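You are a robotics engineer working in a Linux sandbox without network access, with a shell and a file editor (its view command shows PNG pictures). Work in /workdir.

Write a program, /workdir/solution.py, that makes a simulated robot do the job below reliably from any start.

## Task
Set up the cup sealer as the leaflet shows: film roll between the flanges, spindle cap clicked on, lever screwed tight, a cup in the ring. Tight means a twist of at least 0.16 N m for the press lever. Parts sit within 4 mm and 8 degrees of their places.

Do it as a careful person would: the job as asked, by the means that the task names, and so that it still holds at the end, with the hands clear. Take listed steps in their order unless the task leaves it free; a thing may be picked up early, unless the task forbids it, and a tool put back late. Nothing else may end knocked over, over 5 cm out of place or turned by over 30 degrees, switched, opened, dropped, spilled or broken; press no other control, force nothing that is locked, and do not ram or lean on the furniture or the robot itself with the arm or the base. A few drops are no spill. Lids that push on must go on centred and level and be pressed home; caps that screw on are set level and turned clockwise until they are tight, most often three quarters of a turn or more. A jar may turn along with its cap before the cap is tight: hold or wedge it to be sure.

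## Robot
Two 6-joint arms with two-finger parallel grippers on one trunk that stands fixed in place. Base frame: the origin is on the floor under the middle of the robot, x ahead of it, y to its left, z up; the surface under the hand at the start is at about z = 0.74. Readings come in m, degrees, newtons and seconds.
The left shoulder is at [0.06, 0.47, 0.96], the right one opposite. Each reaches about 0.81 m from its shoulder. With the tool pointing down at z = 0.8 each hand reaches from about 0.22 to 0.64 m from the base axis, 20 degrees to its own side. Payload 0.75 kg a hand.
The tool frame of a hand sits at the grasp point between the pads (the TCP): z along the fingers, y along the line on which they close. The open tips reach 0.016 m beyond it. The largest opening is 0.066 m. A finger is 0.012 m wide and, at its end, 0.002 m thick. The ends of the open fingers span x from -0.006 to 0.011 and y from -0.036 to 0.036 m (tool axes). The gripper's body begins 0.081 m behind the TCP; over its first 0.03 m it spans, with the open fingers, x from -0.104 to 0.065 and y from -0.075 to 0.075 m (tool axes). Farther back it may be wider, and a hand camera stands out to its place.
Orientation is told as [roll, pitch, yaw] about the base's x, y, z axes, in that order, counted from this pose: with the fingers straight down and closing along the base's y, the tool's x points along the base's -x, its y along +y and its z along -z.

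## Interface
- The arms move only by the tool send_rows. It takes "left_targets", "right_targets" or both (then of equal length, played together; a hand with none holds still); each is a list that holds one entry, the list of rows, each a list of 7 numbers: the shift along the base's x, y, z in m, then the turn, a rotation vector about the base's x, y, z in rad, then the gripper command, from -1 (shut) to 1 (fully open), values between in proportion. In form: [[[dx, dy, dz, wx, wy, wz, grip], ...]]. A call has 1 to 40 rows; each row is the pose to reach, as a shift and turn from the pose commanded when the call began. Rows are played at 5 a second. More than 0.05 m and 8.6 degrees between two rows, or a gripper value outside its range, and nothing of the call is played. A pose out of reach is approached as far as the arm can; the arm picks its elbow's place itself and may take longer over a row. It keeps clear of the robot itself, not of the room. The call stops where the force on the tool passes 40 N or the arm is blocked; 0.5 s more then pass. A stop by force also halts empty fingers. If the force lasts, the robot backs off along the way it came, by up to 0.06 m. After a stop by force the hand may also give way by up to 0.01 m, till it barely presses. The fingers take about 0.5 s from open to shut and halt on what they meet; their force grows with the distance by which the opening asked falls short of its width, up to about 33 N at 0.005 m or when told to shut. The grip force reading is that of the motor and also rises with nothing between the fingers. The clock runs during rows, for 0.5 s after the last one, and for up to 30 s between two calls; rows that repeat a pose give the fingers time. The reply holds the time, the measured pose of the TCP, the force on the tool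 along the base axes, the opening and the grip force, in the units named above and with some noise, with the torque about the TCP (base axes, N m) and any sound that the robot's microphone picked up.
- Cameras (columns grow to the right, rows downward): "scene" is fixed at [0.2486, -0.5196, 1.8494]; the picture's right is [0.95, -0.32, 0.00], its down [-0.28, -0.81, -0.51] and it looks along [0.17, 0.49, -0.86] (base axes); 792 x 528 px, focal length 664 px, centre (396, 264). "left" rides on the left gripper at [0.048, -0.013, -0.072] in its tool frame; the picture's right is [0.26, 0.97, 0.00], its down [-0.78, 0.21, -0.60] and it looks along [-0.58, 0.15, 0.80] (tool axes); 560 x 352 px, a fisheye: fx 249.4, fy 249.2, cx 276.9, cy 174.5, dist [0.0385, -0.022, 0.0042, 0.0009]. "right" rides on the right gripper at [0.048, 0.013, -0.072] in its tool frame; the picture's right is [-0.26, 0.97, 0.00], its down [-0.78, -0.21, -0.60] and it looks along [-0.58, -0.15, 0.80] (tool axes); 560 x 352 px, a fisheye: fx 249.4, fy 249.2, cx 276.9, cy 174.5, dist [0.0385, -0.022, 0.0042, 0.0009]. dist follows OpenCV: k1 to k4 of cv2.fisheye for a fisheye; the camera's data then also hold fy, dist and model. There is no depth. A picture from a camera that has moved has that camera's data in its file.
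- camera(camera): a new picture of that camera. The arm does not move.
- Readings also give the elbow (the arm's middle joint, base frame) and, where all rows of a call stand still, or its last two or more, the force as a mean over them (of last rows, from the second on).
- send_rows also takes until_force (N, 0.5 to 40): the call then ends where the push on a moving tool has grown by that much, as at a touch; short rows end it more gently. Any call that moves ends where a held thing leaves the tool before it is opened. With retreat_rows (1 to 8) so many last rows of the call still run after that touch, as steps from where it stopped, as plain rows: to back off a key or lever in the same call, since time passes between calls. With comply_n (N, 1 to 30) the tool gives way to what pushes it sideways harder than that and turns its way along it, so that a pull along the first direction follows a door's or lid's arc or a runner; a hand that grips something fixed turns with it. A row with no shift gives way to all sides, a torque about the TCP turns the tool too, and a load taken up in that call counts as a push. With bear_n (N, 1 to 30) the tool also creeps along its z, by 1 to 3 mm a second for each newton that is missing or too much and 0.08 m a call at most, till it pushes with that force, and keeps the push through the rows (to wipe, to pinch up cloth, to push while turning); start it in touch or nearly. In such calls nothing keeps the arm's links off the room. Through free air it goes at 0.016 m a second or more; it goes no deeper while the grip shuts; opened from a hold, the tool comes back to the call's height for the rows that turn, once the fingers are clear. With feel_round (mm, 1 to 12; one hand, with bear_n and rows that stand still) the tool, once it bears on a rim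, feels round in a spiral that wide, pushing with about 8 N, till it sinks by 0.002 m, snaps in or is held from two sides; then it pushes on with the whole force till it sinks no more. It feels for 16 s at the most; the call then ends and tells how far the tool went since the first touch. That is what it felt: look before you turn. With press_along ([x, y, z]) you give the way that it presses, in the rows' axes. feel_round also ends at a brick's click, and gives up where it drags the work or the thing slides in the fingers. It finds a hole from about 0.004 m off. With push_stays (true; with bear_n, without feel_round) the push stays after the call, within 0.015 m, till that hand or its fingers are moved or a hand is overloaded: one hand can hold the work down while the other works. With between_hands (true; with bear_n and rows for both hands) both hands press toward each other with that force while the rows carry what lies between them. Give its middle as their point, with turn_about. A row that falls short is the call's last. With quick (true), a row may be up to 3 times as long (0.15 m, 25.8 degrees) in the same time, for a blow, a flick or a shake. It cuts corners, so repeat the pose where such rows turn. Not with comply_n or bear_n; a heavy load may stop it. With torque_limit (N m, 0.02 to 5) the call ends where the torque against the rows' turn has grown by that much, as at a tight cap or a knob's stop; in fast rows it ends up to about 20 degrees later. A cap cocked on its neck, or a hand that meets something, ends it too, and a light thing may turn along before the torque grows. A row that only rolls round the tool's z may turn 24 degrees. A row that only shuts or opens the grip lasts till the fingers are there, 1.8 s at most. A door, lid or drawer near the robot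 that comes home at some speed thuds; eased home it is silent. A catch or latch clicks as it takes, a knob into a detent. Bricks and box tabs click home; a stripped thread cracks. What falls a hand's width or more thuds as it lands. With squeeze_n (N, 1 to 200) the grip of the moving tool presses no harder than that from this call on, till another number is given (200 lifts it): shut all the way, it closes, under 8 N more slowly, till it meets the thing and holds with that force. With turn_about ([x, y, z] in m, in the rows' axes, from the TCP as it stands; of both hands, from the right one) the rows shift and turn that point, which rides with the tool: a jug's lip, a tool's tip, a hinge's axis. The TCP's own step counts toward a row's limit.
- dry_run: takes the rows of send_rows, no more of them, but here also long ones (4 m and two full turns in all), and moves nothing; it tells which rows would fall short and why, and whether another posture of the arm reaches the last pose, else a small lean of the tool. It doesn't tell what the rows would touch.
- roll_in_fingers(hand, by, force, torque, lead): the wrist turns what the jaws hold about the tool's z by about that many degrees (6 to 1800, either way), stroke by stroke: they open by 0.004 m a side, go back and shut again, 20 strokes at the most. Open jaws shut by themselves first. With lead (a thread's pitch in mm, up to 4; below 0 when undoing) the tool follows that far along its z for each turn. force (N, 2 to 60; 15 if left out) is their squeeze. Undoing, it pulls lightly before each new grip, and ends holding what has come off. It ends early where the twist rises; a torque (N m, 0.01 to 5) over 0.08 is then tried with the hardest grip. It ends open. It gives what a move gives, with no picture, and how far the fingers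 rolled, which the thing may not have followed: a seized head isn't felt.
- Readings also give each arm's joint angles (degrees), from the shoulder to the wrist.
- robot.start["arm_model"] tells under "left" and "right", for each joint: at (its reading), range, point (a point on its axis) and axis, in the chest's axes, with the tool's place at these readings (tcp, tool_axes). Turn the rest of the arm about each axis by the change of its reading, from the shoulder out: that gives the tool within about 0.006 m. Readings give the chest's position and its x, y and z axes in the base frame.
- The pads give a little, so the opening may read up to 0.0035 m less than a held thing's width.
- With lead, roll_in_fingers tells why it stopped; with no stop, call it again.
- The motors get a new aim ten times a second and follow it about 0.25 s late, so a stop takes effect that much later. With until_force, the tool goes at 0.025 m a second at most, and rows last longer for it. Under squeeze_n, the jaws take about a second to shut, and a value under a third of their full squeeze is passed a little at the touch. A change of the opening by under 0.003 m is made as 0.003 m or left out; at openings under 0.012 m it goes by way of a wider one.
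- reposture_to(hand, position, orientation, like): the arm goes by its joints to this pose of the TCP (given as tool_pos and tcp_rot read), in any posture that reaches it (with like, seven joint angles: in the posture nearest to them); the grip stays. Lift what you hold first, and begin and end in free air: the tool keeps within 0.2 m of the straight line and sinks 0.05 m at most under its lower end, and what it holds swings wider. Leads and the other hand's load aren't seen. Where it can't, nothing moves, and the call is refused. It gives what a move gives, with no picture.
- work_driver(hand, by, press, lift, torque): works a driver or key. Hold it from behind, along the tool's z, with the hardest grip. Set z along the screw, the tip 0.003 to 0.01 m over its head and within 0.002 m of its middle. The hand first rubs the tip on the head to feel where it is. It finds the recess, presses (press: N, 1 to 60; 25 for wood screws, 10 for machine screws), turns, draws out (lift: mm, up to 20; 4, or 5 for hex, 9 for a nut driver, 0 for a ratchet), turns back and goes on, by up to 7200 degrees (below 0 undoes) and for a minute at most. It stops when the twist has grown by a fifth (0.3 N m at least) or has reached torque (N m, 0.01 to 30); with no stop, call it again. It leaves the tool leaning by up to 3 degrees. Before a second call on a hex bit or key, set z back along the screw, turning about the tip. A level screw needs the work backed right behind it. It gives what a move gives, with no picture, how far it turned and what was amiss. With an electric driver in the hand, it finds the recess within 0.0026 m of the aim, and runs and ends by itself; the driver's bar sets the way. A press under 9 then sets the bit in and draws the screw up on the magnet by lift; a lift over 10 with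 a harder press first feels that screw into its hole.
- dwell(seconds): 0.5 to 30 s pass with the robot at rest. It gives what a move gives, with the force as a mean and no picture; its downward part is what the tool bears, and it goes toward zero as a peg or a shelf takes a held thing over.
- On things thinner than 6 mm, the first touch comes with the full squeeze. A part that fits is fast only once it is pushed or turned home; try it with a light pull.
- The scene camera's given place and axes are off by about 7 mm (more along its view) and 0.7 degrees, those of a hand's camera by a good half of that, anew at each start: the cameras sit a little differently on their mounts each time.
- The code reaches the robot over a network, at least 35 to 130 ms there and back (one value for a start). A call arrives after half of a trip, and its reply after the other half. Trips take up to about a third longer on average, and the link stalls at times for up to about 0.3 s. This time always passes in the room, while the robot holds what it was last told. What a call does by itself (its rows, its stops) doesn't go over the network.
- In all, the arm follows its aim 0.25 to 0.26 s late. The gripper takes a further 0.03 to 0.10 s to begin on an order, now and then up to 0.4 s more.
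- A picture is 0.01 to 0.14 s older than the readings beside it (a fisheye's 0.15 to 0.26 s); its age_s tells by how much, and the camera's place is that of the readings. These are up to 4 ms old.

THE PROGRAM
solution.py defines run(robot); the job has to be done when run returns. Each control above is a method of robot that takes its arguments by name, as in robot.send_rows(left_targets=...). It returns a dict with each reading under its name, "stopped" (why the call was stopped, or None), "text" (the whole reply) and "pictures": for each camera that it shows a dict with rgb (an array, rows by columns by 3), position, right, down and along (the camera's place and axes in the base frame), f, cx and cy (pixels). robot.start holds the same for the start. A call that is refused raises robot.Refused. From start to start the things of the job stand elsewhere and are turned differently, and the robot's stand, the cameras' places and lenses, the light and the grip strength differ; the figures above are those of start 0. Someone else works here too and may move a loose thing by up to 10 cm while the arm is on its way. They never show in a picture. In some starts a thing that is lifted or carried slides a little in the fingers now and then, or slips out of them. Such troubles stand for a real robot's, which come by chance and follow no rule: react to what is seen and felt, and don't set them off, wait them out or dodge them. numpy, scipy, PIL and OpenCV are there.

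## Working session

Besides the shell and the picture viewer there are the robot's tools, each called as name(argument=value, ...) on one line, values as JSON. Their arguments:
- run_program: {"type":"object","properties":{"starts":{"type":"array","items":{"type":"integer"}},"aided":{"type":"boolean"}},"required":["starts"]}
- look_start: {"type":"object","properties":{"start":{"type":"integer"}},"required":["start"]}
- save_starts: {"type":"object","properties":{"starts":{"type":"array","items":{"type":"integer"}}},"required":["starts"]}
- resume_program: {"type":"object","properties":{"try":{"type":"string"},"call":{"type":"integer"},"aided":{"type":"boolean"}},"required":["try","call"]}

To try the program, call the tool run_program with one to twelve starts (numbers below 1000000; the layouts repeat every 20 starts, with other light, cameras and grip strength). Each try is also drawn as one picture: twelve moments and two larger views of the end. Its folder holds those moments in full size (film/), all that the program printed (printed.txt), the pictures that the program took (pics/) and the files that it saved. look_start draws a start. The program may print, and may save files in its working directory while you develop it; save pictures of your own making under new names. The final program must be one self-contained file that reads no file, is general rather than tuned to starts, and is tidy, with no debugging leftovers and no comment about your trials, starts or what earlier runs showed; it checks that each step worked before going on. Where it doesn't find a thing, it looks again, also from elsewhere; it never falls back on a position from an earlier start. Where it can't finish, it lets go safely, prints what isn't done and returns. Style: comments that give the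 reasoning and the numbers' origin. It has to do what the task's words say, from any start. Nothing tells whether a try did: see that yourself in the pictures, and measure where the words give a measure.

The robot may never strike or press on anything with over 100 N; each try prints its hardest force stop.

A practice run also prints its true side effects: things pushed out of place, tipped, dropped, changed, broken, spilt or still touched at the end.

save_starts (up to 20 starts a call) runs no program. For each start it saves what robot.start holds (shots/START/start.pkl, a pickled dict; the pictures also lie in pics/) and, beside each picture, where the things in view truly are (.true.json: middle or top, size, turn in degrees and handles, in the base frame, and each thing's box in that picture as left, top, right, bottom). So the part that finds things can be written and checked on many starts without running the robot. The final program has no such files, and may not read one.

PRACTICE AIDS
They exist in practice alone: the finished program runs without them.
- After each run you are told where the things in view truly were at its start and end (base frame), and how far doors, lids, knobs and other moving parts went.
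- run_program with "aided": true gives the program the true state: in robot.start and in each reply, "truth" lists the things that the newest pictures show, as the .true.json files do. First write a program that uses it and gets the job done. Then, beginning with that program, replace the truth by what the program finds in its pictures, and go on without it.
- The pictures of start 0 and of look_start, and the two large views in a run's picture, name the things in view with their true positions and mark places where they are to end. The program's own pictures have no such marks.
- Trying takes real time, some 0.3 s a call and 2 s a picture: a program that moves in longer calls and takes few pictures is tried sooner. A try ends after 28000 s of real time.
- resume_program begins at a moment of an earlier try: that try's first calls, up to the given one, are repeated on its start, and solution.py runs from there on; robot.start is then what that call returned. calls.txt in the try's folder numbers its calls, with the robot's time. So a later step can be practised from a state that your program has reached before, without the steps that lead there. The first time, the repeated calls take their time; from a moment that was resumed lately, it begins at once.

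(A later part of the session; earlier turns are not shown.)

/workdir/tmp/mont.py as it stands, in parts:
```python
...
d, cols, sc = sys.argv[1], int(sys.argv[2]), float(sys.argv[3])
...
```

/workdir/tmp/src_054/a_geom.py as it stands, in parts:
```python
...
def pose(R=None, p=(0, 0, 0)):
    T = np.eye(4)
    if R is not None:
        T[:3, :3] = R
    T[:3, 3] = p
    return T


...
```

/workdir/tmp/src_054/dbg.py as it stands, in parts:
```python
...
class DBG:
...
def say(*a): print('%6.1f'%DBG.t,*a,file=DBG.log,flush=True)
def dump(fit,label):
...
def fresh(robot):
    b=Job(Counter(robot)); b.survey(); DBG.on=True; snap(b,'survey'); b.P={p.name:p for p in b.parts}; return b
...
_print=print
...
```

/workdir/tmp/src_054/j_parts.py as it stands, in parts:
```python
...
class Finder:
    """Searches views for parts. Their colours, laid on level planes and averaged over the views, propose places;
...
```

View /workdir/tmp/v.png

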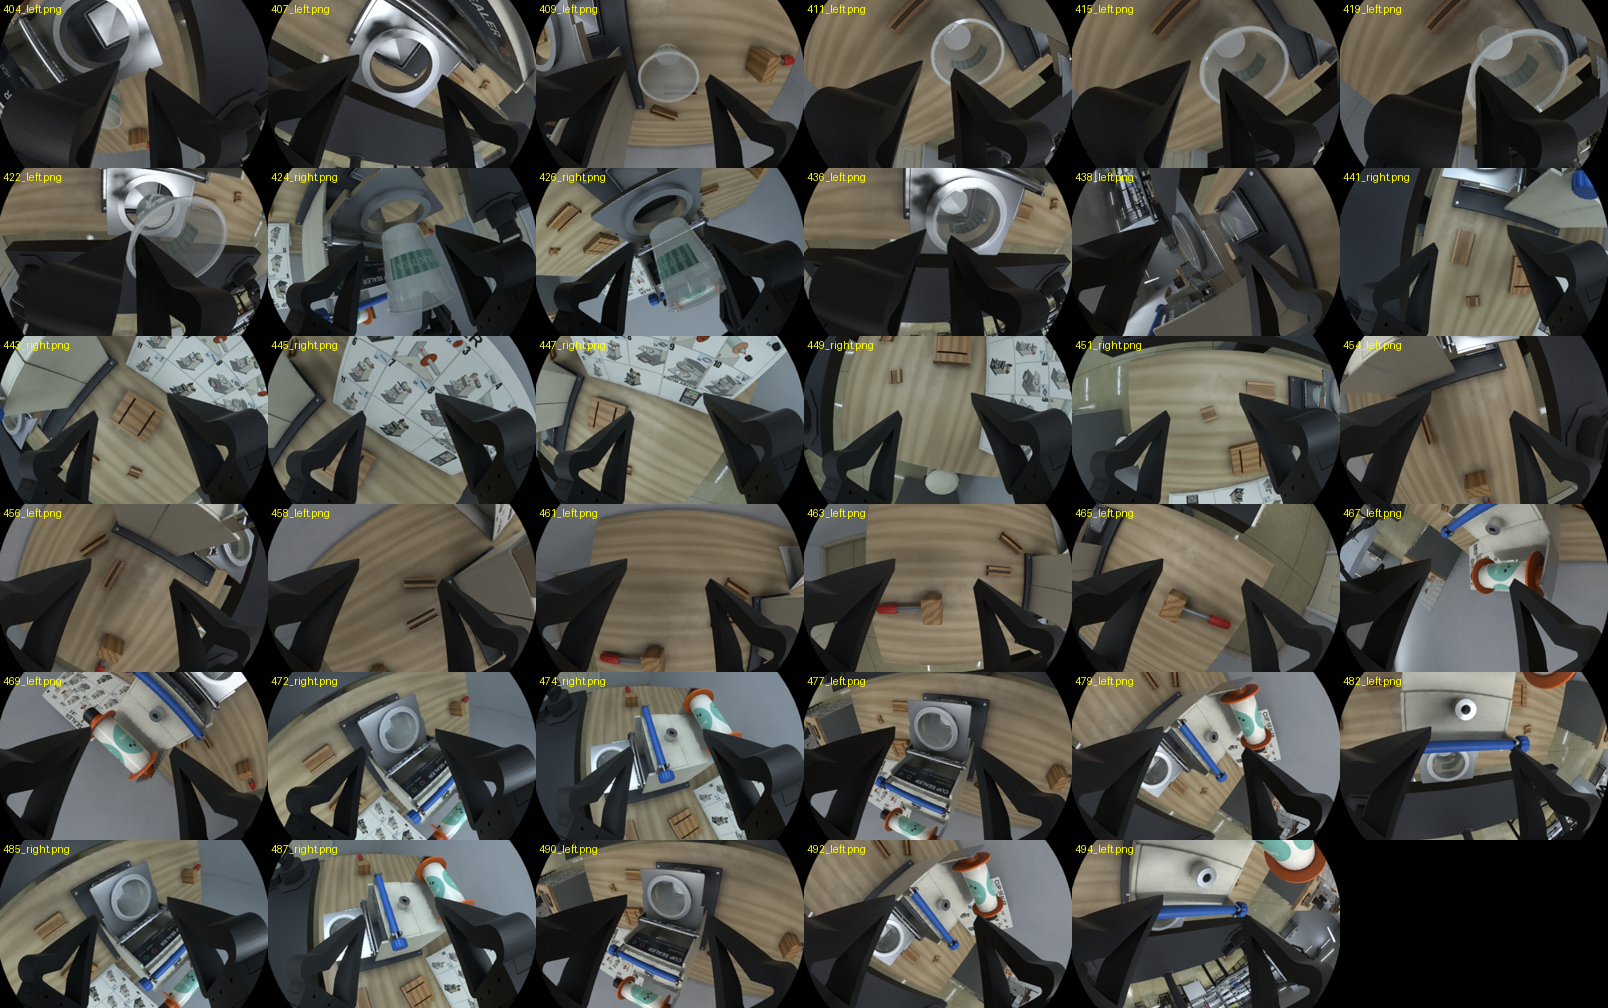

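View /workdir/runs/054_start200/film.png

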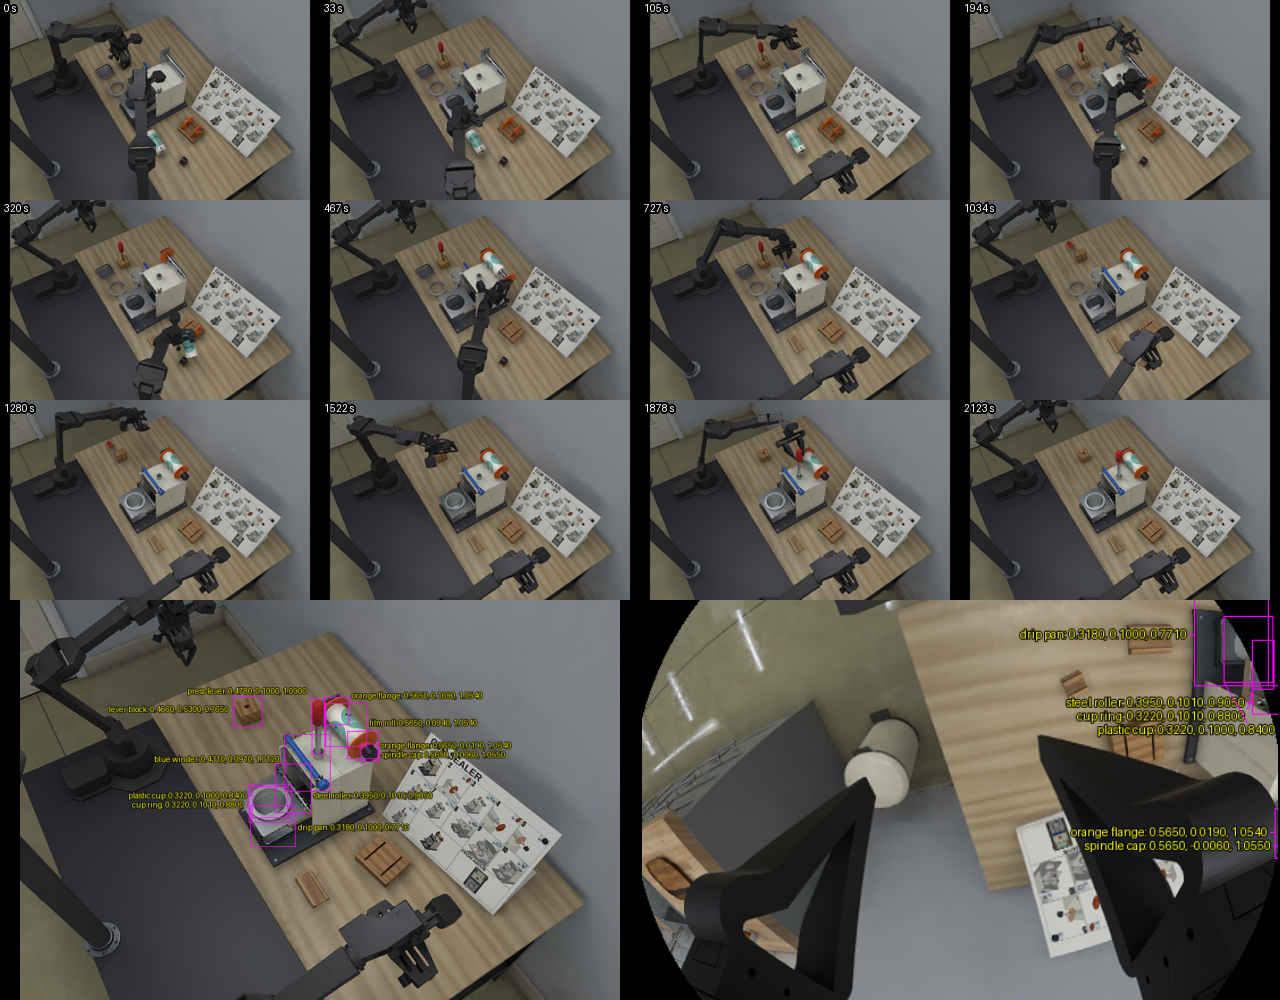

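```bash
cd /workdir && cat src/j_parts.py
```

```text
# ---------------------------------------------------------------- the parts and how they are found

# Colours as ranges of log green, log red/green and log blue/green, each less that of the table's wood in the
# same camera, which takes out the exposure and the colour cast.
COLOURS = {
    "orange": ((-1.6, 0.35, -1.8), (0.3, 1.0, -0.15)),
    "red": ((-1.8, 0.45, -0.1), (0.0, 1.6, 0.45)),
    "blue": ((-1.3, -0.9, 0.42), (0.3, -0.25, 1.2)),
    "teal": ((-0.5, -0.8, 0.0), (0.8, -0.22, 0.35)),
    "film": ((-0.1, -0.8, 0.05), (1.5, -0.06, 0.35)),
    "grey": ((-0.65, -0.2, 0.09), (1.5, -0.06, 0.36)),
    "black": ((-4.0, -0.28, 0.08), (-0.45, -0.01, 0.5)),
    "brown": ((-0.9, 0.06, -0.45), (0.3, 0.3, -0.06)),
    "wood": ((-1.5, -0.05, -0.45), (0.5, 0.3, 0.08)),
}
BITS = {name: 1 << k for k, name in enumerate(COLOURS)}


def tones(view):
    r, g, b = cv2.split(np.log(cv2.GaussianBlur(view.rgb.astype(np.float32), (0, 0), 0.7) + 6))
    return cv2.merge([g, r - g, b - g])


def wood_tone(views):
    """The table's tone in the views of one camera."""
    points = grid(np.arange(0.27, 0.8, 0.02), np.arange(-0.55, 0.6, 0.02), [TABLE + MM])
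    samples = []
    for view in views:
        pixels, seen = view.sees(points, margin=0)
        samples.append(view.lookup(tones(view), pixels[seen]))
    return np.median(np.concatenate(samples), axis=0)


def colour_bits(view):
    """For each pixel, a bit for each of the colours."""
    if view.colours is None:
        relative = tones(view) - view.wood.astype(np.float32)
        view.colours = sum((cv2.inRange(relative, *COLOURS[name]) > 0) * np.uint16(bit) for name, bit in BITS.items())
    return view.colours


def round_about(radius, z, count=12):
    a = np.arange(count) * 2 * math.pi / count
    return np.c_[radius * np.cos(a), radius * np.sin(a), np.full(count, z)]


def on_axis(low, high, count=10):
    return np.c_[np.zeros((count, 2)), np.linspace(low, high, count)]


def lying(height, rise=0.0):
    """A round part on its side with its z along the table's x, rising by an angle."""
    return pose(rot_y((90 - rise) * DEG), (0, 0, height * MM))


def standing(height=0.0, upside_down=False):
    return pose(rot_x(math.pi * upside_down), (0, 0, height * MM))


class Part:
    """A thing to be found: its shape, where it has which colour, the ways in which it comes lying on the table or on
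    its rest, and further ways in which it can lie after a fall."""

    def __init__(self, name, shape, paint, lies, falls=(), rest=None, is_round=True, glints=False):
        self.name, self.shape, self.lies, self.falls, self.is_round, self.glints = name, shape, lies, list(falls), is_round, glints
        self.paint = {colour: np.array(points, float) * MM for colour, points in paint.items()}
        self.rest = rest  # length, width and height of the wooden rest on which it comes
        self.centre = np.mean(shape.bounds, axis=0)
        self.buttons, self.spread = (), 0.0  # where a fingertip may push it home, and the hand's opening for that
        self.seat = self.entry = self.grips = self.weight = self.fastening = None
        self.ends_alike = self.hollow = self.flat = self.fastened = self.done = False
        self.troubles = 0
        self.pose = self.origin = self.in_hand = None  # where it is, where it was picked up, and its pose in the tool's frame

    def goes(self, seat, weight, *grips):
        self.seat, self.entry, self.weight, self.grips = seat, self.entry or seat, weight, grips
        return self

    def on_rest(self, T):
        """Whether the part, at this pose, lies at the height of its rest."""
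        return self.rest is not None and abs(T[2, 3] - TABLE - self.lies[0][2, 3]) < 5 * MM and abs(T[2, 2]) < 0.3

    def its_rest(self):
        """The rest under the part as (shape, pose)."""
        length, width, height = self.rest
        return (Shape().box((-length / 2, length / 2), (-width / 2, width / 2), (0, height), edges=False),
                on_table(*self.middle[:2], math.atan2(self.pose[1, 2], self.pose[0, 2])))

    @property
    def middle(self):
        return apply(self.pose, self.centre)

    def spins(self, lie, step):
        """The turns on the table that make a difference to a way of lying."""
        return np.arange(0, 360, 360 if self.is_round and abs(lie[2, 2]) > 0.99 else step) * DEG

    def reversed(self, T):
        return turned(T, math.pi * T[:3, 0], apply(T, self.centre))

    def mouth_evidence(self, views, T):
        """Above 0 if the views show a hollow part's mouth where this pose has it, below 0 if it's at the other end.
        The middle of the mouth has under half of its rim's brightness, that of the closed end about as much."""
        evidence = 0.0
        for view in views:
            for sign, end in ((1, T), (-1, self.reversed(T))):
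                face = end @ shift((0, 0, 2 * self.centre[2]))
                middle, rim = (view.lookup(view.rgb, pixels[seen]).mean(1) for radius in (6, 14.5)
                               for pixels, seen in [view.sees(apply(face, round_about(radius, 0, 24) * MM), (self.name,))])
                if unit(view.pose[:3, 3] - face[:3, 3]) @ face[:3, 2] > 0.5 and min(len(middle), len(rim)) > 12:
                    evidence += sign * np.clip(math.log(0.7 * (np.median(rim) + 2) / (np.median(middle) + 2)), -0.4, 0.4)
        return evidence

    def colour_share(self, views, T):
        """How much of the part's first colour shows where it would be at this pose."""
        colour, points = next(iter(self.paint.items()))
        hits = np.concatenate([view.lookup(colour_bits(view), pixels[seen]) & BITS[colour] > 0
                               for view in views for pixels, seen in [view.sees(apply(T, points), (self.name,))]])
        return (hits.sum() + 0.5) / (len(hits) + 1)

    def fit(self, views, T, shift_doubt, turn_doubt, height_doubt=1.5 * MM, tilt_doubt=1 * DEG):
        """Fit the part about a pose in which it rests on something."""
        middle = shift(apply(T, self.centre))
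        spread = np.diag([tilt_doubt, tilt_doubt, turn_doubt, shift_doubt, shift_doubt, height_doubt])
        if self.is_round:
            spread[:3] -= np.outer(T[:3, 2], T[:3, 2]) @ spread[:3]
        by_hue = self.glints and middle[2, 3] < TABLE + 0.12  # hue tells steel from the wooden table, not from the sealer
        if by_hue and abs(T[2, 2]) < 0.5:  # from afar, the ends of a steel rod hardly show
            spread[3:, 3:] += 5 * MM * np.outer(T[:3, 2], T[:3, 2])
        fit = track([v.hues() for v in views] if by_hue else views, self.shape, middle, spread, inv(middle) @ T, (self.name,))
        fit.colour = self.colour_share(views, fit.pose)
        # True places reach a share of 0.5 to 0.8, and a colour of 0.7 or more unless they are seen edge-on.
        fit.believable = fit.support > 30 and fit.share > 0.42 and (fit.colour > 0.5 or fit.share > 0.6)
        return fit


class Finder:
    """Searches views for parts. Their colours, laid on level planes and averaged over the views, propose places;
    a fit of the edges decides."""

    STEP, RISE = 0.004, 0.008

    def __init__(self, views, low=(0.2, -0.72), high=(0.9, 0.72)):
        self.views, self.layers = views, {}
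        self.xs, self.ys = (np.arange(a, b, self.STEP) for a, b in zip(low, high))
        self.open = [self._open(view) for view in views]

    @staticmethod
    def _open(view):
        """Where a view shows the table, or what stands on it, rather than the sealer or the leaflet."""
        pixels = grid(np.arange(1, view.height, 4), np.arange(1, view.width, 4))[:, ::-1]
        rays = view.rays(pixels) @ view.pose[:3, :3].T
        points = view.pose[:3, 3] + rays * ((TABLE + MM - view.pose[2, 3]) / np.minimum(rays[:, 2:], -0.05))
        loose = [name for name in view.blockers if name not in ("sealer", "leaflet", "furniture")]
        seen = view.sees(points, loose, 0)[1] & (rays[:, 2] < -0.05)
        seen = cv2.erode(seen.reshape(-1, len(range(1, view.width, 4))).astype(np.uint8), np.ones((3, 3), np.uint8))
        return cv2.resize(seen, (view.width, view.height), interpolation=cv2.INTER_NEAREST) > 0

    def layer(self, level, colour):
        """For each point of a level plane, the share of the views that show this colour there."""
        if level not in self.layers:
            points = grid(self.xs, self.ys, [TABLE + level * self.RISE]).reshape(len(self.xs), -1, 3)
            votes, total = np.zeros((len(BITS), *points.shape[:2]), np.float32), 0.3
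            for view, is_open in zip(self.views, self.open):
                local = apply(inv(view.pose), points).astype(np.float32)
                pixels = view.project(local)
                weight = cv2.remap(is_open.view(np.uint8), pixels, None, cv2.INTER_NEAREST) * (local[..., 2] > 0)
                weight = weight * (0.35 / np.linalg.norm(local, axis=2))  # near views count more
                bits, total = cv2.remap(colour_bits(view), pixels, None, cv2.INTER_NEAREST), total + weight
                for vote, bit in zip(votes, BITS.values()):
                    vote += weight * (bits & bit > 0)
            self.layers[level] = dict(zip(BITS, (255 * votes / total).astype(np.uint8)))
        return np.pad(self.layers[level][colour] / np.float32(255), 60)

    def proposals(self, part, lies, count):
        """The poses at which the part's colours are there and end where the part ends, the best first."""
        found, size, layer = [], (len(self.xs), len(self.ys)), functools.cache(self.layer)
        for lie in lies:
            terms, plane = [], grid(*[np.arange(-0.22, 0.22, 0.005)] * 2, [0])
            gap = np.min([part.shape.distance(apply(inv(lie), plane + (0, 0, z))) for z in np.arange(0, 0.21, 0.008)], axis=0)
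            rim = plane[(gap > 0.007) & (gap < 0.012)]
            for (colour, points), weight in zip(part.paint.items(), (1,) if len(part.paint) == 1 else (0.7, 0.3)):
                points = apply(lie, points)
                halo = rim[cKDTree(points[:, :2]).query(rim[:, :2])[0] < 0.05] + (0, 0, points[:, 2].mean())
                halo = halo[::len(halo) // 24 + 1]
                terms += [(colour, points, weight / len(points)), (colour, halo, -0.5 * weight / len(halo)),
                          ("wood", halo, 0.3 * weight / len(halo))]
            spins = part.spins(lie, 6)
            scores = np.zeros((len(spins), *size), np.float32)
            for score, spin in zip(scores, spins):
                for colour, points, weight in terms:
                    for x, y, z in points @ rot_z(spin).T:
                        i, j = 60 + int(round(x / self.STEP)), 60 + int(round(y / self.STEP))
                        score += weight * layer(round(z / self.RISE), colour)[i:i + size[0], j:j + size[1]]
            for _ in range(count):
                k, i, j = np.unravel_index(scores.argmax(), scores.shape)
                found.append((float(scores[k, i, j]), on_table(self.xs[i], self.ys[j], spins[k]) @ lie))
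                similar = np.abs(wrap(spins - spins[k])) < 35 * DEG
                scores[similar, max(i - 5, 0):i + 6, max(j - 5, 0):j + 6] = -1
        return sorted(found, key=lambda item: -item[0])[:count + 2 * len(lies)]

    def best_views(self, part, T, count=4):
        sizes = [Outline(view, part.shape, T, (part.name,)).weights.sum() for view in self.views]
        return [self.views[k] for k in np.argsort(sizes)[::-1][:count]]

    def find(self, part, others, fallen):
        """The best fit of the part that doesn't lie inside one of the other parts, or None."""
        fits = []
        for score, T in self.proposals(part, part.lies + part.falls * fallen, 10):
            if score > max([0.3] + [(0.7 if fallen else 0.8) * fit.score for fit in fits]):
                fit = part.fit(self.best_views(part, T), T, 4 * MM, 4 * DEG, 2 * MM, (4 if fallen else 1.5) * DEG)
                # From above, heights are hard to tell; a part that has never been lifted likely lies as it came.
                likely = part.origin is None and any(abs(T[2, 3] - TABLE - lie[2, 3]) < MM for lie in part.lies)
                fit.score, fit.rating = score, fit.share + 0.3 * fit.colour + 0.3 * score + 0.1 * likely
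                points = apply(fit.pose, np.concatenate(list(part.paint.values())))
                apart_from_others = all(np.mean(o.shape.distance(apply(inv(o.pose), points)) < 3 * MM) < 0.3 for o in others)
                if fit.believable and fit.colour > 0.5 and apart_from_others:
                    fits.append(fit)
        return max(fits, key=lambda f: f.rating, default=None)
```

```bash
cd /workdir && cat src/dbg.py && cat src/off.py 2>/dev/null || cat off.py
```

```text
# ---- development hooks
import pickle, traceback, time, resource
WALL={}; T0=time.time()
def usage(): return 'wall %.0f cpu %.0f rss %.0f MB '%(time.time()-T0,time.process_time(),resource.getrusage(0).ru_maxrss/1024)+' '.join('%s %.0f'%kv for kv in WALL.items())
from PIL import Image, ImageDraw
np.set_printoptions(precision=1, suppress=True, linewidth=200)
class DBG:
    c=0
    def skip(): DBG.c+=1; return DBG.c%3!=1
    n=0; robot=None; t=0; bench=None; log=open('log.txt','w')
def say(*a): print('%6.1f'%DBG.t,*a,file=DBG.log,flush=True)
def dump(fit,label):
    ims=[]
    for o,sure in fit.found:
        v=o.view; im=cv2.resize(v.rgb,None,fx=1.5,fy=1.5,interpolation=cv2.INTER_CUBIC).copy()
        for p,s in zip(o.pixels,sure):
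            q=(p+.5)*1.5-.5; cv2.circle(im,(int(q[0]*16),int(q[1]*16)),11,(0,255,0) if s>.5 else (255,0,255),-1,cv2.LINE_AA,4)
        f=getattr(v,'fit',None)
        if f is not None and f is not fit:
            for o2,sure2 in f.found:
                for p in o2.pixels:
                    q=(p+.5)*1.5-.5; cv2.circle(im,(int(q[0]*16),int(q[1]*16)),8,(0,200,255),-1,cv2.LINE_AA,4)
        ims.append(im[::-1,::-1])
    if ims:
        DBG.n+=1; I=Image.fromarray(np.concatenate(ims,axis=1)); ImageDraw.Draw(I).text((3,3),'%d %s'%(DBG.n,label),fill=(255,255,0)); I.save('f%03d.jpg'%DBG.n,quality=88)
    return DBG.n
_track=track; DBG.on=False
def track(views,shape,*a,**k):
    f=_track(views,shape,*a,**k)
    if DBG.on and shape is not SEALER:
        import sys
        fr=sys._getframe(1); fr=fr.f_back if fr.f_code.co_name.startswith('<') else fr; who=fr.f_code.co_name+'<'+fr.f_back.f_code.co_name
        if 'find' not in who and 'adopt' not in who and not (who.startswith('check_hold') and k.get('x',1) and DBG.skip()): say('  fit f%03d'%dump(f,who),who,'share %.2f agree %.2f (%s) z'%(f.share,f.agreement,' '.join('%.2f/%.0f'%(a/max(b,1),b) for a,b in zip(f.supports,f.sizes))),f.x,'sealer',' '.join('-' if getattr(v,'fit',None) is None else '%.2f/%.0f'%(v.fit.share,v.fit.support) for v in views))
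    return f
_note=Hand.note
def note(self,r):
    _note(self,r); DBG.t=r['time']
    extra=[l for l in r['text'].split('\n') if l and not l.startswith(('time','left','right','chest','stops so far'))]
    if extra and DBG.on and self.side=='left': say('  TEXT',' | '.join(extra)[:300])
Hand.note=note
def wrapm(cls,name,after):
    f=getattr(cls,name)
    def g(self,*a,**k):
        r=f(self,*a,**k)
        if DBG.on: after(self,r,*a,**k)
        return r
    setattr(cls,name,g)
def err(h,T): return (h.tool[:3,3]-T[:3,3])*1000
wrapm(Hand,'line',lambda h,r,T,*a,**k: say('  line',h.side[0],'err',err(h,T),'F',h.force,'q',(h.q/DEG).round()))
wrapm(Hand,'settle',lambda h,r,T,*a,**k: say('  settle',err(h,T)))
wrapm(Hand,'wiggle',lambda h,r,T,p,w,rad,F: say('  wiggle',rad,F,err(h,T),'F',h.force))
wrapm(Hand,'travel',lambda h,r,q,*a,**k: say('  travel',h.side[0],(q/DEG).round(),'err',(h.q-q)/DEG))
wrapm(Hand,'set_grip',lambda h,r,*a,**k: say('  grip %.1f force %.1f'%(h.opening*1000,h.reply[h.side+'_finger_force'])))
wrapm(Guide,'enter',lambda g,r: say(' enter',r,'depth %.1f'%((g.seat.mouth-g.short)*1000)))
wrapm(Guide,'slide',lambda g,r,end,*a: say(' slide to %.1f: short %.1f'%(end*1000,g.short*1000)))
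_cg=choose_grip
def choose_grip(hands,part,seat):
    r=_cg(hands,part,seat)
    if r[1] and __import__('sys')._getframe(1).f_code.co_name=='pick': say('choose',part.name,'%.2f'%r[0],r[1].side,part.grips.index(r[2]),'p',r[3][:3,3]*1000,'z',r[3][:3,2])
    return r
_cho=choose_handover
def choose_handover(giver,seat):
    r=_cho(giver,seat)
    if r[2]: say('handover',giver.held.name,'%.2f'%r[0],'from',giver.side,'at',r[1][:3,3]*1000,r[1][:3,2],'family',giver.held.grips.index(r[2]),'p',r[3][:3,3]*1000,'z',r[3][:3,2])
    return r
_cs=choose_slide
def choose_slide(hands,part,short):
    r=_cs(hands,part,short)
    if r[2]: say('slide',part.name,'%.2f'%r[0],'to %.0f'%(r[1]*1000),r[2].side,part.grips.index(r[3]),'p',r[4][:3,3]*1000,'z',r[4][:3,2])
    return r

class Counter:
    def __init__(s,r,n=0): s.r=r; s.n=n; s.start=r.start; s.Refused=r.Refused
    def __getattr__(s,k):
        f=getattr(s.r,k)
        def g(**a):
            s.n+=1; t=time.time(); r=f(**a); WALL[k]=WALL.get(k,0)+time.time()-t; return r
        return g
def snap(b,name):
    H={h.side:dict(mount=h.mount,wood=h.wood,command=h.command,grip=h.grip,held=h.held and h.held.name,fr=vars(h.friction),missed=h.missed,reply={k:v for k,v in h.reply.items() if k!='pictures'}) for h in b.hands}
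    st=dict(n=b.robot.n,cal=vars(b.calibration),H=H,parts={p.name:(p.pose,p.in_hand) for p in b.parts+[b.block]},more={p.name:(p.origin,p.fastened) for p in b.parts},things={k:(vars(s),T) for k,(s,T) in b.room.things.items()})
    pickle.dump(st,open('%s.pkl'%name.replace(' ','_'),'wb')); say('SNAP',name,'call',b.robot.n,usage())
def restore(robot,path):
    import glob
    st=pickle.load(open(glob.glob('/workdir/runs/'+path+'.pkl')[0],'rb'))
    b=Job.__new__(Job); b.robot=Counter(robot,st['n']); b.robot.start=dict(st['H']['left']['reply'],pictures=pickle.load(open('/workdir/shots/0/start.pkl','rb'))['pictures']); b.room=Room(); b.calibration=Calibration(); vars(b.calibration).update(st['cal'])
    b.parts,b.block=make_parts(),make_block(); P={p.name:p for p in b.parts+[b.block]}
    for k,(pose_,ih) in st['parts'].items(): P[k].pose,P[k].in_hand=pose_,ih
    for k,(o,f) in st.get('more',{}).items(): P[k].origin,P[k].fastened=o,f
    for k,(v,T) in st['things'].items():
        s=Shape.__new__(Shape); vars(s).update(v); b.room.things[k]=({'sealer':SEALER,'leaflet':LEAFLET,'furniture':FURNITURE}.get(k) or (P[k].shape if k in P else s),T)
    b.hands=[Hand(b.robot,side,b.room,b.calibration) for side in ('right','left')]
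    for h,o in (b.hands,b.hands[::-1]):
        d=st['H'][h.side]; h.other=o; h.mount,h.wood,h.command,h.grip=d['mount'],d['wood'],d['command'],d['grip']; h.held=P.get(d['held']); vars(h.friction).update(d["fr"]); h.missed=d.get("missed",[]); h.announce()
    DBG.on=True; b.P=P; b.whim=0
    return b
def fresh(robot):
    b=Job(Counter(robot)); b.survey(); DBG.on=True; snap(b,'survey'); b.P={p.name:p for p in b.parts}; return b
wrapm(Poke,'__init__',lambda k,r,h,part,short: say('poke',part.name,h.side,'merit %.2f rating %.2f short %.0f end %.0f'%(k.merit,k.rating,short*1000,k.end*1000),k.path[0][:3,2],k.path[-1][:3,2]))

wrapm(Job,'measure',lambda b,r,h,p,*a: say('MEASURE',p.name,'short %.1f aside %.1f tilt %.1f'%tuple(np.array(b.miss(p))/(MM,MM,DEG))))
wrapm(Hand,'torque',lambda h,r,c: say('  torque %.2f'%r))
wrapm(Guide,'catch_thread',lambda g,r: say(' thread caught',r,'short %.1f'%(g.short*1000)))
_cst=choose_stroke
def choose_stroke(hands,part):
    r=_cst(hands,part); say('stroke %.0f'%(r[0]/DEG),r[1].side,'p',r[2][:3,3]*1000,'z',r[2][:3,2]); return r
_print=print
def print(*a,**k):
    if "file" in k: _print(*a,**k)
    if 'file' not in k: say('PRINT',*a, '|', '<'.join(f.name for f in traceback.extract_tb(__import__('sys').exc_info()[2])[::-1]))
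_install=Job.install
def install(b,p):
    DBG.on=True; snap(b,p.name); say('=====',p.name); _install(b,p)
Job.install=install
_init=Bench.__init__
Bench.__init__=lambda b,robot: _init(b,robot if isinstance(robot,Counter) else Counter(robot))
def rest_from(b,names):
    try:
        for n in names: b.install(b.P[n])
        snap(b,'end')
    except Trouble as t: print('FAILED',t)
    b.clear_away()

wrapm(Room,'route',lambda room,r,side,a,b,balls,m: m<0.024 and say('  ROUTE margin',m,r and len(r)))
wrapm(Guide,'tuck',lambda g,r,s: say(' tuck',err(g.hand,g.tool(s))))

_ch=Job.check_hold
def check_hold(b,hand,views):
    if len(views)>1:
        DBG.k=getattr(DBG,'k',0)+1
        vs=[dict(vars(v),source=None,maps={},colours=None,usable=np.packbits(v.usable),rgb=cv2.imencode('.png',v.rgb)[1],blockers={k:(vars(s),T) for k,(s,T) in v.blockers.items()},fit=None,
                 move=hand.tool@inv(b.calibration.tool(hand.side,v.read[hand.side]))) for v in views]
    before=hand.held.in_hand; r=_ch(b,hand,views)
    d=hand.held.in_hand@inv(before); say('  HOLD',r,'turn',rot_vector(d[:3,:3])/DEG,'shift',d[:3,3]*1000)
    if len(views)>1: pickle.dump(dict(views=vs,tool=hand.tool,before=before,after=hand.held.in_hand,name=hand.held.name),open('hold%02d.pkl'%DBG.k,'wb'))
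    return r
Job.check_hold=check_hold

for _n in ('find_near','find_anywhere','find_in_seat','find_on_sealer'):
    wrapm(Bench,_n,lambda b,r,p,_n=_n: say('FIND',_n,p.name,r,*((p.middle*1000,p.pose[:3,2]*100) if r else ())))
_adopt=Bench.adopt
def adopt(b,part,views,places):
    seen=[]; f0=part.fit; part.fit=lambda *a: (seen.append(f0(*a)),seen[-1])[1]
    r=_adopt(b,part,views,places); del part.fit
    if seen:
        f=max(seen,key=lambda f:f.agreement*(f.support>30)); say('  adopt f%03d'%dump(f,'adopt'),len(seen),'best agree %.2f share %.2f colour %.2f support %.0f'%(f.agreement,f.share,f.colour,f.support),apply(f.pose,part.centre)*1000)
    return r
Bench.adopt=adopt
_find=Finder.find
def find(s,part,others,fallen):
    f=_find(s,part,others,fallen)
    if fallen and f: say('  finder f%03d'%dump(f,'finder'),'share %.2f colour %.2f score %.2f'%(f.share,f.colour,f.score))
    return f
Finder.find=find
wrapm(Hand,'press',lambda h,r,T,way,force: say('  press',force,'err',err(h,T),'F',h.force,'clicked',h.clicked))
_review=Job.review; DBG.force=False
def review(b):
    if DBG.force and any(p.fastened and not p.done for p in b.parts): b.hands[0].jarred=True
    if any(h.jarred for h in b.hands):
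        say('REVIEW'); _review(b); say('REVIEWED left:',len(b.left()),b.left()[0].name)
Job.review=review
# offline restore of a snapshot: b=off('017*/cap')
import os; os.environ['OMP_NUM_THREADS']=os.environ['OPENBLAS_NUM_THREADS']='1'
exec(open('/workdir/dev.py').read())
os.makedirs('/workdir/tmp/o',exist_ok=True); os.chdir('/workdir/tmp/o'); exec(open('/workdir/src/dbg.py').read()); os.chdir('/workdir')
class Fake: start=None; Refused=Exception
def off(path): return restore(Fake,path)
print=_print
```

```bash
cd /workdir && cat dev.py && cat > src/exp10.py <<'E'

_F=Finder.__init__
def _keep(s,views,*a):
    _F(s,views,*a); DBG.finders=getattr(DBG,'finders',0)+1
    vs=[dict(vars(v),source=None,maps={},colours=None,usable=np.packbits(v.usable),rgb=cv2.imencode('.png',v.rgb)[1],blockers={k:(vars(sh),T) for k,(sh,T) in v.blockers.items()},fit=None) for v in views]
    pickle.dump(vs,open('finder%d.pkl'%DBG.finders,'wb'))
Finder.__init__=_keep
def run(robot):
    b=fresh(robot)
    _print('missing',[p.name for p in b.parts+[b.block] if p.pose is None])
    for p in b.parts+[b.block]:
        if p.pose is not None: say(p.name,p.middle*1000,p.pose[:3,2])
E
./build.sh src/dbg.py src/exp10.py; cat src/k_kit.py; sed -n 1,110p src/c_view.py
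```

```text
# dev helpers: loads src modules into this namespace
import pickle,json,sys,os,time,glob
for f in ['head']+sorted(os.path.basename(p)[:-3] for p in glob.glob('/workdir/src/[a-z]_*.py')):
    exec(compile(open(f'/workdir/src/{f}.py').read(),f'/workdir/src/{f}.py','exec'))
from PIL import Image, ImageDraw
from mont import mont
np.set_printoptions(precision=4,suppress=True,linewidth=170)
def overlay(view,items,scale=2,crop=None,flip=True,ignore=()):
    im=cv2.resize(view.rgb,None,fx=scale,fy=scale,interpolation=cv2.INTER_CUBIC).copy()
    cols=[(0,255,0),(255,0,255),(0,255,255),(255,255,0),(255,60,60),(80,120,255)]
    allp=[]
    for i,(shape,M) in enumerate(items):
        o=Outline(view,shape,M,ignore); allp.append(o.pixels)
        for p in o.pixels:
            q=(p+.5)*scale-.5
            cv2.circle(im,(int(q[0]*16),int(q[1]*16)),12,cols[i%6],-1,cv2.LINE_AA,4)
    I=Image.fromarray(im)
    if crop=='auto':
        p=np.concatenate(allp)
        if len(p): c=(p.min(0)+p.max(0))/2; w=max((p.max(0)-p.min(0)).max()/2+12,30); crop=(c[0]-w,c[1]-w,c[0]+w,c[1]+w)
        else: crop=None
    if crop is not None: I=I.crop([int(c*scale) for c in crop])
    return I.rotate(180) if flip and view.dist is not None else I
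# ---------------------------------------------------------------- how each part is held and where it belongs

STAND_OFF, LIFT, RUN_UP = 0.06, 0.06, 0.025  # back from a grip, up from the table, and before a seat's mouth


class Grips:
    """Tool poses in a part's frame that all meet the same width. Each option is (the point between the pads that
    lies `reach` short of the fingertips, the way the fingers point, the line on which they close, reach, cost)."""

    def __init__(self, width, opening, options, in_bore=False, squeeze=FULL_SQUEEZE):
        self.width, self.opening, self.in_bore, self.squeeze = width * MM, opening * MM, in_bore, squeeze
        middle = 3.5 * MM * in_bore  # a fingertip's middle is that far beside the TCP, which matters only where it's snug
        self.poses = np.array([frame(along, side * np.array(across, float), np.array(point) * MM) @ shift((-middle, 0, reach * MM - TIP))
                               for point, along, across, reach, _ in options for side in (-1, 1)])
        self.costs = np.repeat([option[-1] for option in options], 2)


def leaning(way, toward, degrees):
    return math.cos(degrees * DEG) * np.array(way) + math.sin(degrees * DEG) * np.array(toward)


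def across_axis(width, opening, heights, leans, reaches, squeeze=FULL_SQUEEZE):
    """Grips across a round part's axis. heights and reaches map to their costs; a lean is toward the part's z."""
    return Grips(width, opening, [((0, 0, z), leaning(-EX, EZ, lean), EY, reach, heights[z] + reaches[reach] + 0.001 * abs(lean))
                                  for z in heights for lean in leans for reach in reaches], squeeze=squeeze)


class Seat:
    """A part's place in the sealer's frame and the way it goes in. Distances count back from the place: at `mouth`
    the part meets what takes it, and from `safe` on it stays there when let go. `nose` is the point of the part
    that goes in first. The run-up is reached from `aside`. `others` are (place, worth) that will do as well.
    A screw is safe only after a clockwise `turn`. A `railed` place lies between two rails. On a long way the part
    has so much `play` to each side."""

    def __init__(self, place, way, mouth, safe=0.0, nose=(0, 0, 0), aside=(0, 0, 0), others=(), turn=0, railed=False, play=0):
        self.place, self.way, self.mouth, self.safe, self.turn = place, np.array(way, float), mouth * MM, safe * MM, turn
        self.nose, self.aside, self.railed, self.play = np.array(nose) * MM, np.array(aside) * MM, railed, play * MM
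        self.places, self.worths = zip((place, 2.0), *others)

    def short_by(self, distance, variant=0):
        return shift(-self.way * distance) @ self.places[variant]

    def approach(self, variant):
        """The places through which the part goes until it is safe."""
        run = [self.short_by(d, variant) for d in np.linspace(self.mouth + RUN_UP, self.safe, 4)]
        turns = [run[-1] @ pose(rot_z(-a * DEG)) for a in range(20, self.turn + 1, 20)]
        return np.array([shift(self.aside) @ run[0]] * bool(self.aside.any()) + run + turns)


def on_spindle(y, nose, outward=False, safe=None, slant=0):
    """A seat on the spindle for a part whose origin comes to y and whose leading face lies `nose` beyond that."""
    place = frame(-EY if outward else EY, EZ, np.array([SPINDLE_X, y, SPINDLE_Z]) * MM)
    mouth = y + nose - SPINDLE_TIP
    others = [(turned(place, EZ * slant * DEG, apply(place, EZ * nose * MM)), 0.8)] if slant else []
    return Seat(place, EY, mouth, 0 if safe is None else mouth - safe, (0, 0, nose), others=others, play=1.3)


def in_forks(fork, height, either_way, aside):
    place = frame(EY, EZ, np.array([fork[0], 0, fork[1] + height]) * MM)
    return Seat(place, -EZ, 15, aside=aside, others=[(place @ pose(rot_y(math.pi)), 2.0)] * either_way)


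def upright(x, z):
    return shift(np.array([x, 0, z]) * MM)


def make_parts():
    """The parts in the leaflet's order. Grips that cost 0.5 and more are those for a part that has fallen."""
    def flange(name, seat):
        part = Part(name, FLANGE, {"orange": np.r_[round_about(34, 2, 16), round_about(15, 13, 6)]},
                    [lying(47.7, -2)], [standing(), standing(20, True)], rest=(44, 120, 26))
        by_rim = Grips(4, 26, [((r, 0, 2), leaning(-EX, EY, lean), EZ, 10, 0.015 * (r - 31))
                               for r in (31, 34, 37, 40) for lean in range(-75, 76, 15)])
        through_bore = Grips(33, 44, [((27.7, 0, 2), leaning(EZ, EY, lean), EX, 6, 0.5 + 0.006 * abs(lean)) for lean in range(-45, 46, 15)], True)
        return part.goes(seat, 0.4, by_rim, across_axis(37, 54, {14: 0}, range(-70, -19, 10), {5: 0.1, 8: 0}), through_bore)

    def rod(width):
        return across_axis(width, width + 14, {0: 0, -25: 0.1, 25: 0.1, -58: 0.35, 58: 0.35}, range(-45, 46, 15),
                           {3: 0.4, 5: 0.2, 9: 0})

    roll = Part("film roll", ROLL, {"film": np.r_[on_axis(-58, 58) + (0, 16, 0), on_axis(-58, 58) - (0, 16, 0)],
                                    "teal": on_axis(-15, 25, 4)}, [lying(36)], [lying(28.5), standing(65)], rest=(100, 56, 12))
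    cap = Part("cap", CAP, {"black": np.r_[round_about(10, 6, 6), round_about(10, 20, 6)]}, [lying(28)], [lying(18.5), standing()],
               rest=(40, 44, 12))
    roller = Part("roller", ROLLER, {"grey": on_axis(-85, 85, 16)}, [lying(26)], [lying(8)], rest=(90, 34, 20), glints=True)
    winder = Part("winder", WINDER, {"blue": np.r_[on_axis(-72, 72, 12), round_about(8, -100, 6)]}, [lying(26)], [lying(11, -2.3)],
                  rest=(90, 34, 20))
    pan = Part("pan", PAN, {"grey": np.r_[grid((-38, -13, 13, 38), (-42, -14, 14, 42), [5]), grid([-51], (-16, 0, 16), [31])]},
               [standing()], is_round=False)
    ring = Part("ring", RING, {"grey": round_about(50.5, 20, 24)}, [standing()], [standing(20, True)])
    cup = Part("cup", CUP, {"grey": np.r_[round_about(46, 104, 16), on_axis(5, 95, 5), round_about(25, 50, 8)]},
               [standing()], [lying(27.8, 10.9), standing(104.5, True)])
    lever = Part("lever", LEVER, {"red": on_axis(135, 192, 6), "grey": on_axis(52, 120, 6)}, [lying(7, 3), standing(4)], glints=True)
    cap.buttons, cap.spread = np.zeros((1, 3)), 0.0
    pan.buttons, pan.spread = np.array([(-52.5, -19, 26), (-52.5, 0, 23.5), (-52.5, 19, 26)]) * MM, OPEN
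    # The pan is set down between the rails as far in as the tray lets the hand go; at 160 mm it barely stands on the base.
    # It is kept just above the base, as it would tip over the base's edge if its tab were pressed down.
    pan.entry = Seat(upright(-130, 14), -EZ, 8, aside=(-20, 0, 12), railed=True,
                     others=[(upright(-140, 14), 1.5), (upright(-150, 14), 0.9), (upright(-159, 14), 0.5)])
    # The lever's stud of 15 mm drops 6 mm into the boss before its thread begins.
    lever.entry = Seat(upright(BOSS_X, BOSS_TOP - 7.5), -EZ, 6, turn=40)
    roll.ends_alike = cap.ends_alike = cap.hollow = ring.flat = True
    cap.fastening, lever.fastening = "click", "thread"
    return [
        flange("inner flange", on_spindle(SPINDLE_ROOT - 20, 20, safe=23, slant=6)),
        roll.goes(on_spindle(SPINDLE_ROOT - 85, 65, safe=90), 1.5,
                  across_axis(57.5, 66, {0: 0, -15: 0.1, 15: 0.1, -30: 0.25, 30: 0.25}, range(-50, 51, 10), {14: 0})),
        flange("outer flange", on_spindle(SPINDLE_ROOT - 150, 0, True, safe=24)),
        cap.goes(on_spindle(SPINDLE_ROOT - 196.4, 26.4), 0.2, across_axis(37, 56, {12: 0}, range(10, 71, 10), {7: 0.1, 11: 0}),
                 across_axis(37, 56, {15: 0.5}, range(-75, 1, 15), {7: 0.1, 11: 0})),
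        roller.goes(in_forks(LOW_FORK, 5.7, True, (-30, 0, 10)), 1.0, rod(15)),
        winder.goes(in_forks(TOP_FORK, 4.6, False, (0, 0, 0)), 0.5, rod(16)),
        pan.goes(Seat(upright(RAIL_BACK - 48.5, 13.3), EX, 95, 55), 0.7,
                 Grips(49, 66, [((-51, 0, 26), leaning(-EZ, EX, lean), EY, 6, 0) for lean in range(-40, 61, 5)]),
                 Grips(2.6, 22, [(point, leaning(-EZ, np.cross(EZ, across), lean), across, 6, 0.25) for lean in range(-45, 46, 15)
                                 for point, across in (((-51, 0, 26), EX), ((45, 0, 12), EX), ((0, -48, 12), EY), ((0, 48, 12), EY))])),
        ring.goes(Seat(upright(HOLE_X, TRAY_TOP - 6.3), -EZ, 8), 0.6,
                  Grips(11, 30, [((50.5, 0, 17), leaning(-EZ, EY, lean), EX, 5, 0.003 * abs(lean)) for lean in range(-45, 46, 15)]),
                  Grips(4.5, 24, [((47.3, 0, 2), leaning(EZ, EY, lean), EX, 4, 0.5) for lean in range(-30, 31, 15)])),
        cup.goes(Seat(upright(HOLE_X, TRAY_TOP + 14.2 - 102), -EZ, 102, 12), 0.1,
                 Grips(4, 24, [((46, 0, 102), leaning(-EZ, EY, lean), EX, 7, 0.003 * abs(lean)) for lean in range(-45, 46, 15)]),
                 across_axis(58, 66, {5: 0.5}, range(30, 91, 15), {5: 0}, squeeze=2)),  # across, its thin wall cracks
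        lever.goes(Seat(upright(BOSS_X, BOSS_TOP - 16.5), -EZ, 15, 9), 1.2,
                   across_axis(29.4, 50, {142: 0, 158: 0.1, 174: 0.2}, range(-60, 1, 10), {7: 0.15, 11: 0}),
                   across_axis(15.5, 31, {85: 0, 108: 0}, range(-60, 1, 10), {5: 0.2, 8: 0.05}))]


def make_block():
    return Part("block", BLOCK, {"brown": grid((-27, -9, 9, 27), (-27, -9, 9, 27), [48])}, [standing()], is_round=False)


# ---------------------------------------------------------------- pictures and edge fitting

class View:
    """One picture with its lens and its pose in the base frame."""

    def __init__(self, picture):
        self.rgb = np.asarray(picture["rgb"])[:, :, :3]
        self.height, self.width = self.rgb.shape[:2]
        self.focal = np.array([picture["f"], picture.get("fy", picture["f"])], np.float32)
        self.centre = np.array([picture["cx"], picture["cy"]], np.float32)
        self.dist = np.array(picture["dist"], np.float32) if picture.get("model") == "fisheye" else None
        self.given = frame(picture["along"], np.array(picture["down"], float), picture["position"])
        self.pose = self.given
        self.doubt = np.zeros((6, 6))  # the pose errs by twist(doubt @ z), z being a unit normal
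        self.blockers = {}  # name: (shape, pose) of the things that may be in the way
        self.usable = np.zeros((self.height, self.width), bool)
        self.usable[3:-3, 3:-3] = True
        if self.dist is not None:
            rows, columns = np.indices(self.usable.shape)
            # The fisheye's image circle ends about 280 px from its centre.
            self.usable &= np.hypot(columns - self.centre[0], rows - self.centre[1]) < 272
        self.wood = self.read = None  # the table's tone in this camera, and the arm's readings
        self.source, self.by_hue = self, False  # copies of a view share what is worked out from its pixels
        self.maps, self.colours = {}, None

    def project(self, points):
        if self.dist is None:
            return self.centre + self.focal * points[..., :2] / np.maximum(points[..., 2:], 1e-3)
        r = np.maximum(np.hypot(points[..., 0], points[..., 1]), 1e-9)
        return self.centre + self.focal * points[..., :2] * (self._bend(np.arctan2(r, points[..., 2])) / r)[..., None]

    def _bend(self, angle):
        k, a = self.dist, angle * angle
        return angle * (1 + a * (k[0] + a * (k[1] + a * (k[2] + a * k[3]))))

    def rays(self, pixels):
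        d = (np.asarray(pixels, float) - self.centre) / self.focal
        r = np.maximum(np.linalg.norm(d, axis=-1, keepdims=True), 1e-9)
        if self.dist is None:
            angle = np.arctan(r)
        else:
            angle = r.copy()
            for _ in range(5):
                angle += r - self._bend(angle)
        return np.concatenate([d / r * np.sin(angle), np.cos(angle)], axis=-1)

    def lookup(self, image, pixels):
        """Nearest pixel values; outside the picture those of its border."""
        u = np.clip(np.rint(pixels[..., 0]), 0, self.width - 1).astype(int)
        v = np.clip(np.rint(pixels[..., 1]), 0, self.height - 1).astype(int)
        return image[v, u]

    def hues(self):
        """The same view with the edges of hue alone: the glint on a steel rod outshines its outline but has no hue."""
        view = copy.copy(self)
        view.by_hue = True
        return view

    def edge_maps(self, blur):
        """For each of 8 edge directions, how near every second pixel is to such an edge (up to 127)."""
        if (self.by_hue, blur) not in self.maps:
            gx, gy, light = gradients(self.source, self.by_hue)
            xx, xy, yy = (cv2.transform(a * b, np.ones((1, a.shape[2]))) for a, b in ((gx, gx), (gx, gy), (gy, gy)))
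            maps = {1: [], 2: [], 3: [], 4: []}
            for a in np.arange(8) * math.pi / 8:
                c, s = math.cos(a), math.sin(a)
                across = np.maximum(c * c * xx + 2 * c * s * xy + s * s * yy, 0)
                along = np.maximum(xx + yy - across, 0)
                strength = cv2.GaussianBlur(edge_strength(np.sqrt(across) - 1.5 * np.sqrt(along), light) * self.usable, (0, 0), 0.8)
                # Less what is usual round about, or print and clutter would bear out any shape.
                for size, planes in maps.items():
                    spread = cv2.dilate(strength, cv2.getStructuringElement(cv2.MORPH_ELLIPSE, (2 * size + 1,) * 2))[::2, ::2]
                    near = cv2.GaussianBlur(spread, (0, 0), 0.3 * size) - 0.8 * cv2.blur(spread, (21, 21))
                    planes.append((127 * near * self.usable[::2, ::2]).astype(np.int8))
            self.maps.update({(self.by_hue, size): np.array(planes) for size, planes in maps.items()})
        return self.maps[self.by_hue, blur]

    def sees(self, points, ignore=(), margin=1.5 * MM):
        """The pixels of points, and which of these are in sight."""
        local = apply(inv(self.pose), points)
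        pixels = self.project(local)
        seen = (local[:, 2] > 0.01) & self.lookup(self.usable, pixels)
        for name, (shape, T) in self.blockers.items():
            if name not in ignore and seen.any():
                back = inv(T)
                seen[seen] = ~shape.hides(apply(back, self.pose[:3, 3]), apply(back, points[seen]), margin)
        return pixels, seen


@functools.lru_cache(maxsize=5)
def gradients(view, by_hue):
    """x and y gradients of brightness and two colour differences, or of hue alone, and the local brightness."""
    if by_hue:
        r, g, b = cv2.split(110 * np.log(cv2.GaussianBlur(view.rgb.astype(np.float32), (0, 0), 0.8) + 20))
        planes, light = cv2.merge([r - g, b - g]), np.full(r.shape, 60, np.float32)
    else:
        r, g, b = cv2.split(view.rgb.astype(np.float32))
        light = cv2.GaussianBlur(0.3 * r + 0.5 * g + 0.2 * b, (0, 0), 0.6)
        planes = np.dstack([light, cv2.GaussianBlur(cv2.merge([r - g, 0.5 * (r + g) - b]), (0, 0), 0.9)])
        light = cv2.GaussianBlur(light, (0, 0), 1.5)
    return cv2.Scharr(planes, cv2.CV_32F, 1, 0) / 32, cv2.Scharr(planes, cv2.CV_32F, 0, 1) / 32, light


def edge_strength(gradient, light):
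    """Gradients as 0 to 1: relative to the brightness, above the grain, and saturating so that glints don't rule."""
    g = np.maximum(gradient - 0.7, 0) / (light + 25)
    return g / (g + 0.025)


class Outline:
```

run_program(starts=[200], aided=true)

```text
start 200: the program ran to its end; ended at 119 s after 44 calls; force stops 0; side effects: none; picture: runs/055_start200/film.png
truly, at the start (base frame, m): orange flange middle [0.523, -0.117, 0.788], turned 100.0 degrees; orange flange middle [0.538, -0.198, 0.788], turned 100.0 degrees; film roll middle [0.317, -0.122, 0.776], turned 180.0 degrees; steel roller middle [0.639, 0.268, 0.766], turned 47.0 degrees; blue winder middle [0.543, 0.315, 0.766], turned 86.0 degrees; drip pan middle [0.302, 0.485, 0.756], turned 94.0 degrees; cup ring middle [0.308, 0.321, 0.75], turned -87.0 degrees; plastic cup middle [0.44, 0.289, 0.792], turned -103.0 degrees; spindle cap middle [0.388, -0.287, 0.768], turned -72.0 degrees; press lever middle [0.436, 0.479, 0.844], turned -91.0 degrees; roll rest middle [0.317, -0.122, 0.746], turned -91.0 degrees
truly, at the end (base frame, m): orange flange middle [0.523, -0.117, 0.788], turned 100.0 degrees; orange flange middle [0.538, -0.198, 0.788], turned 100.0 degrees; film roll middle [0.317, -0.122, 0.776], turned 180.0 degrees; steel roller middle [0.639, 0.268, 0.766], turned 47.0 degrees; blue winder middle [0.543, 0.315, 0.766], turned 86.0 degrees; drip pan middle [0.302, 0.485, 0.756], turned 94.0 degrees; cup ring middle [0.308, 0.321, 0.75], turned -87.0 degrees; plastic cup middle [0.44, 0.289, 0.792], turned -103.0 degrees; spindle cap middle [0.388, -0.287, 0.768], turned -72.0 degrees; press lever middle [0.436, 0.479, 0.844], turned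 -91.0 degrees; lever block middle [0.436, 0.478, 0.765], turned -91.0 degrees; winder rest middle [0.544, 0.319, 0.75], turned -94.0 degrees; roller rest middle [0.639, 0.268, 0.75], turned -122.0 degrees
missing []
```

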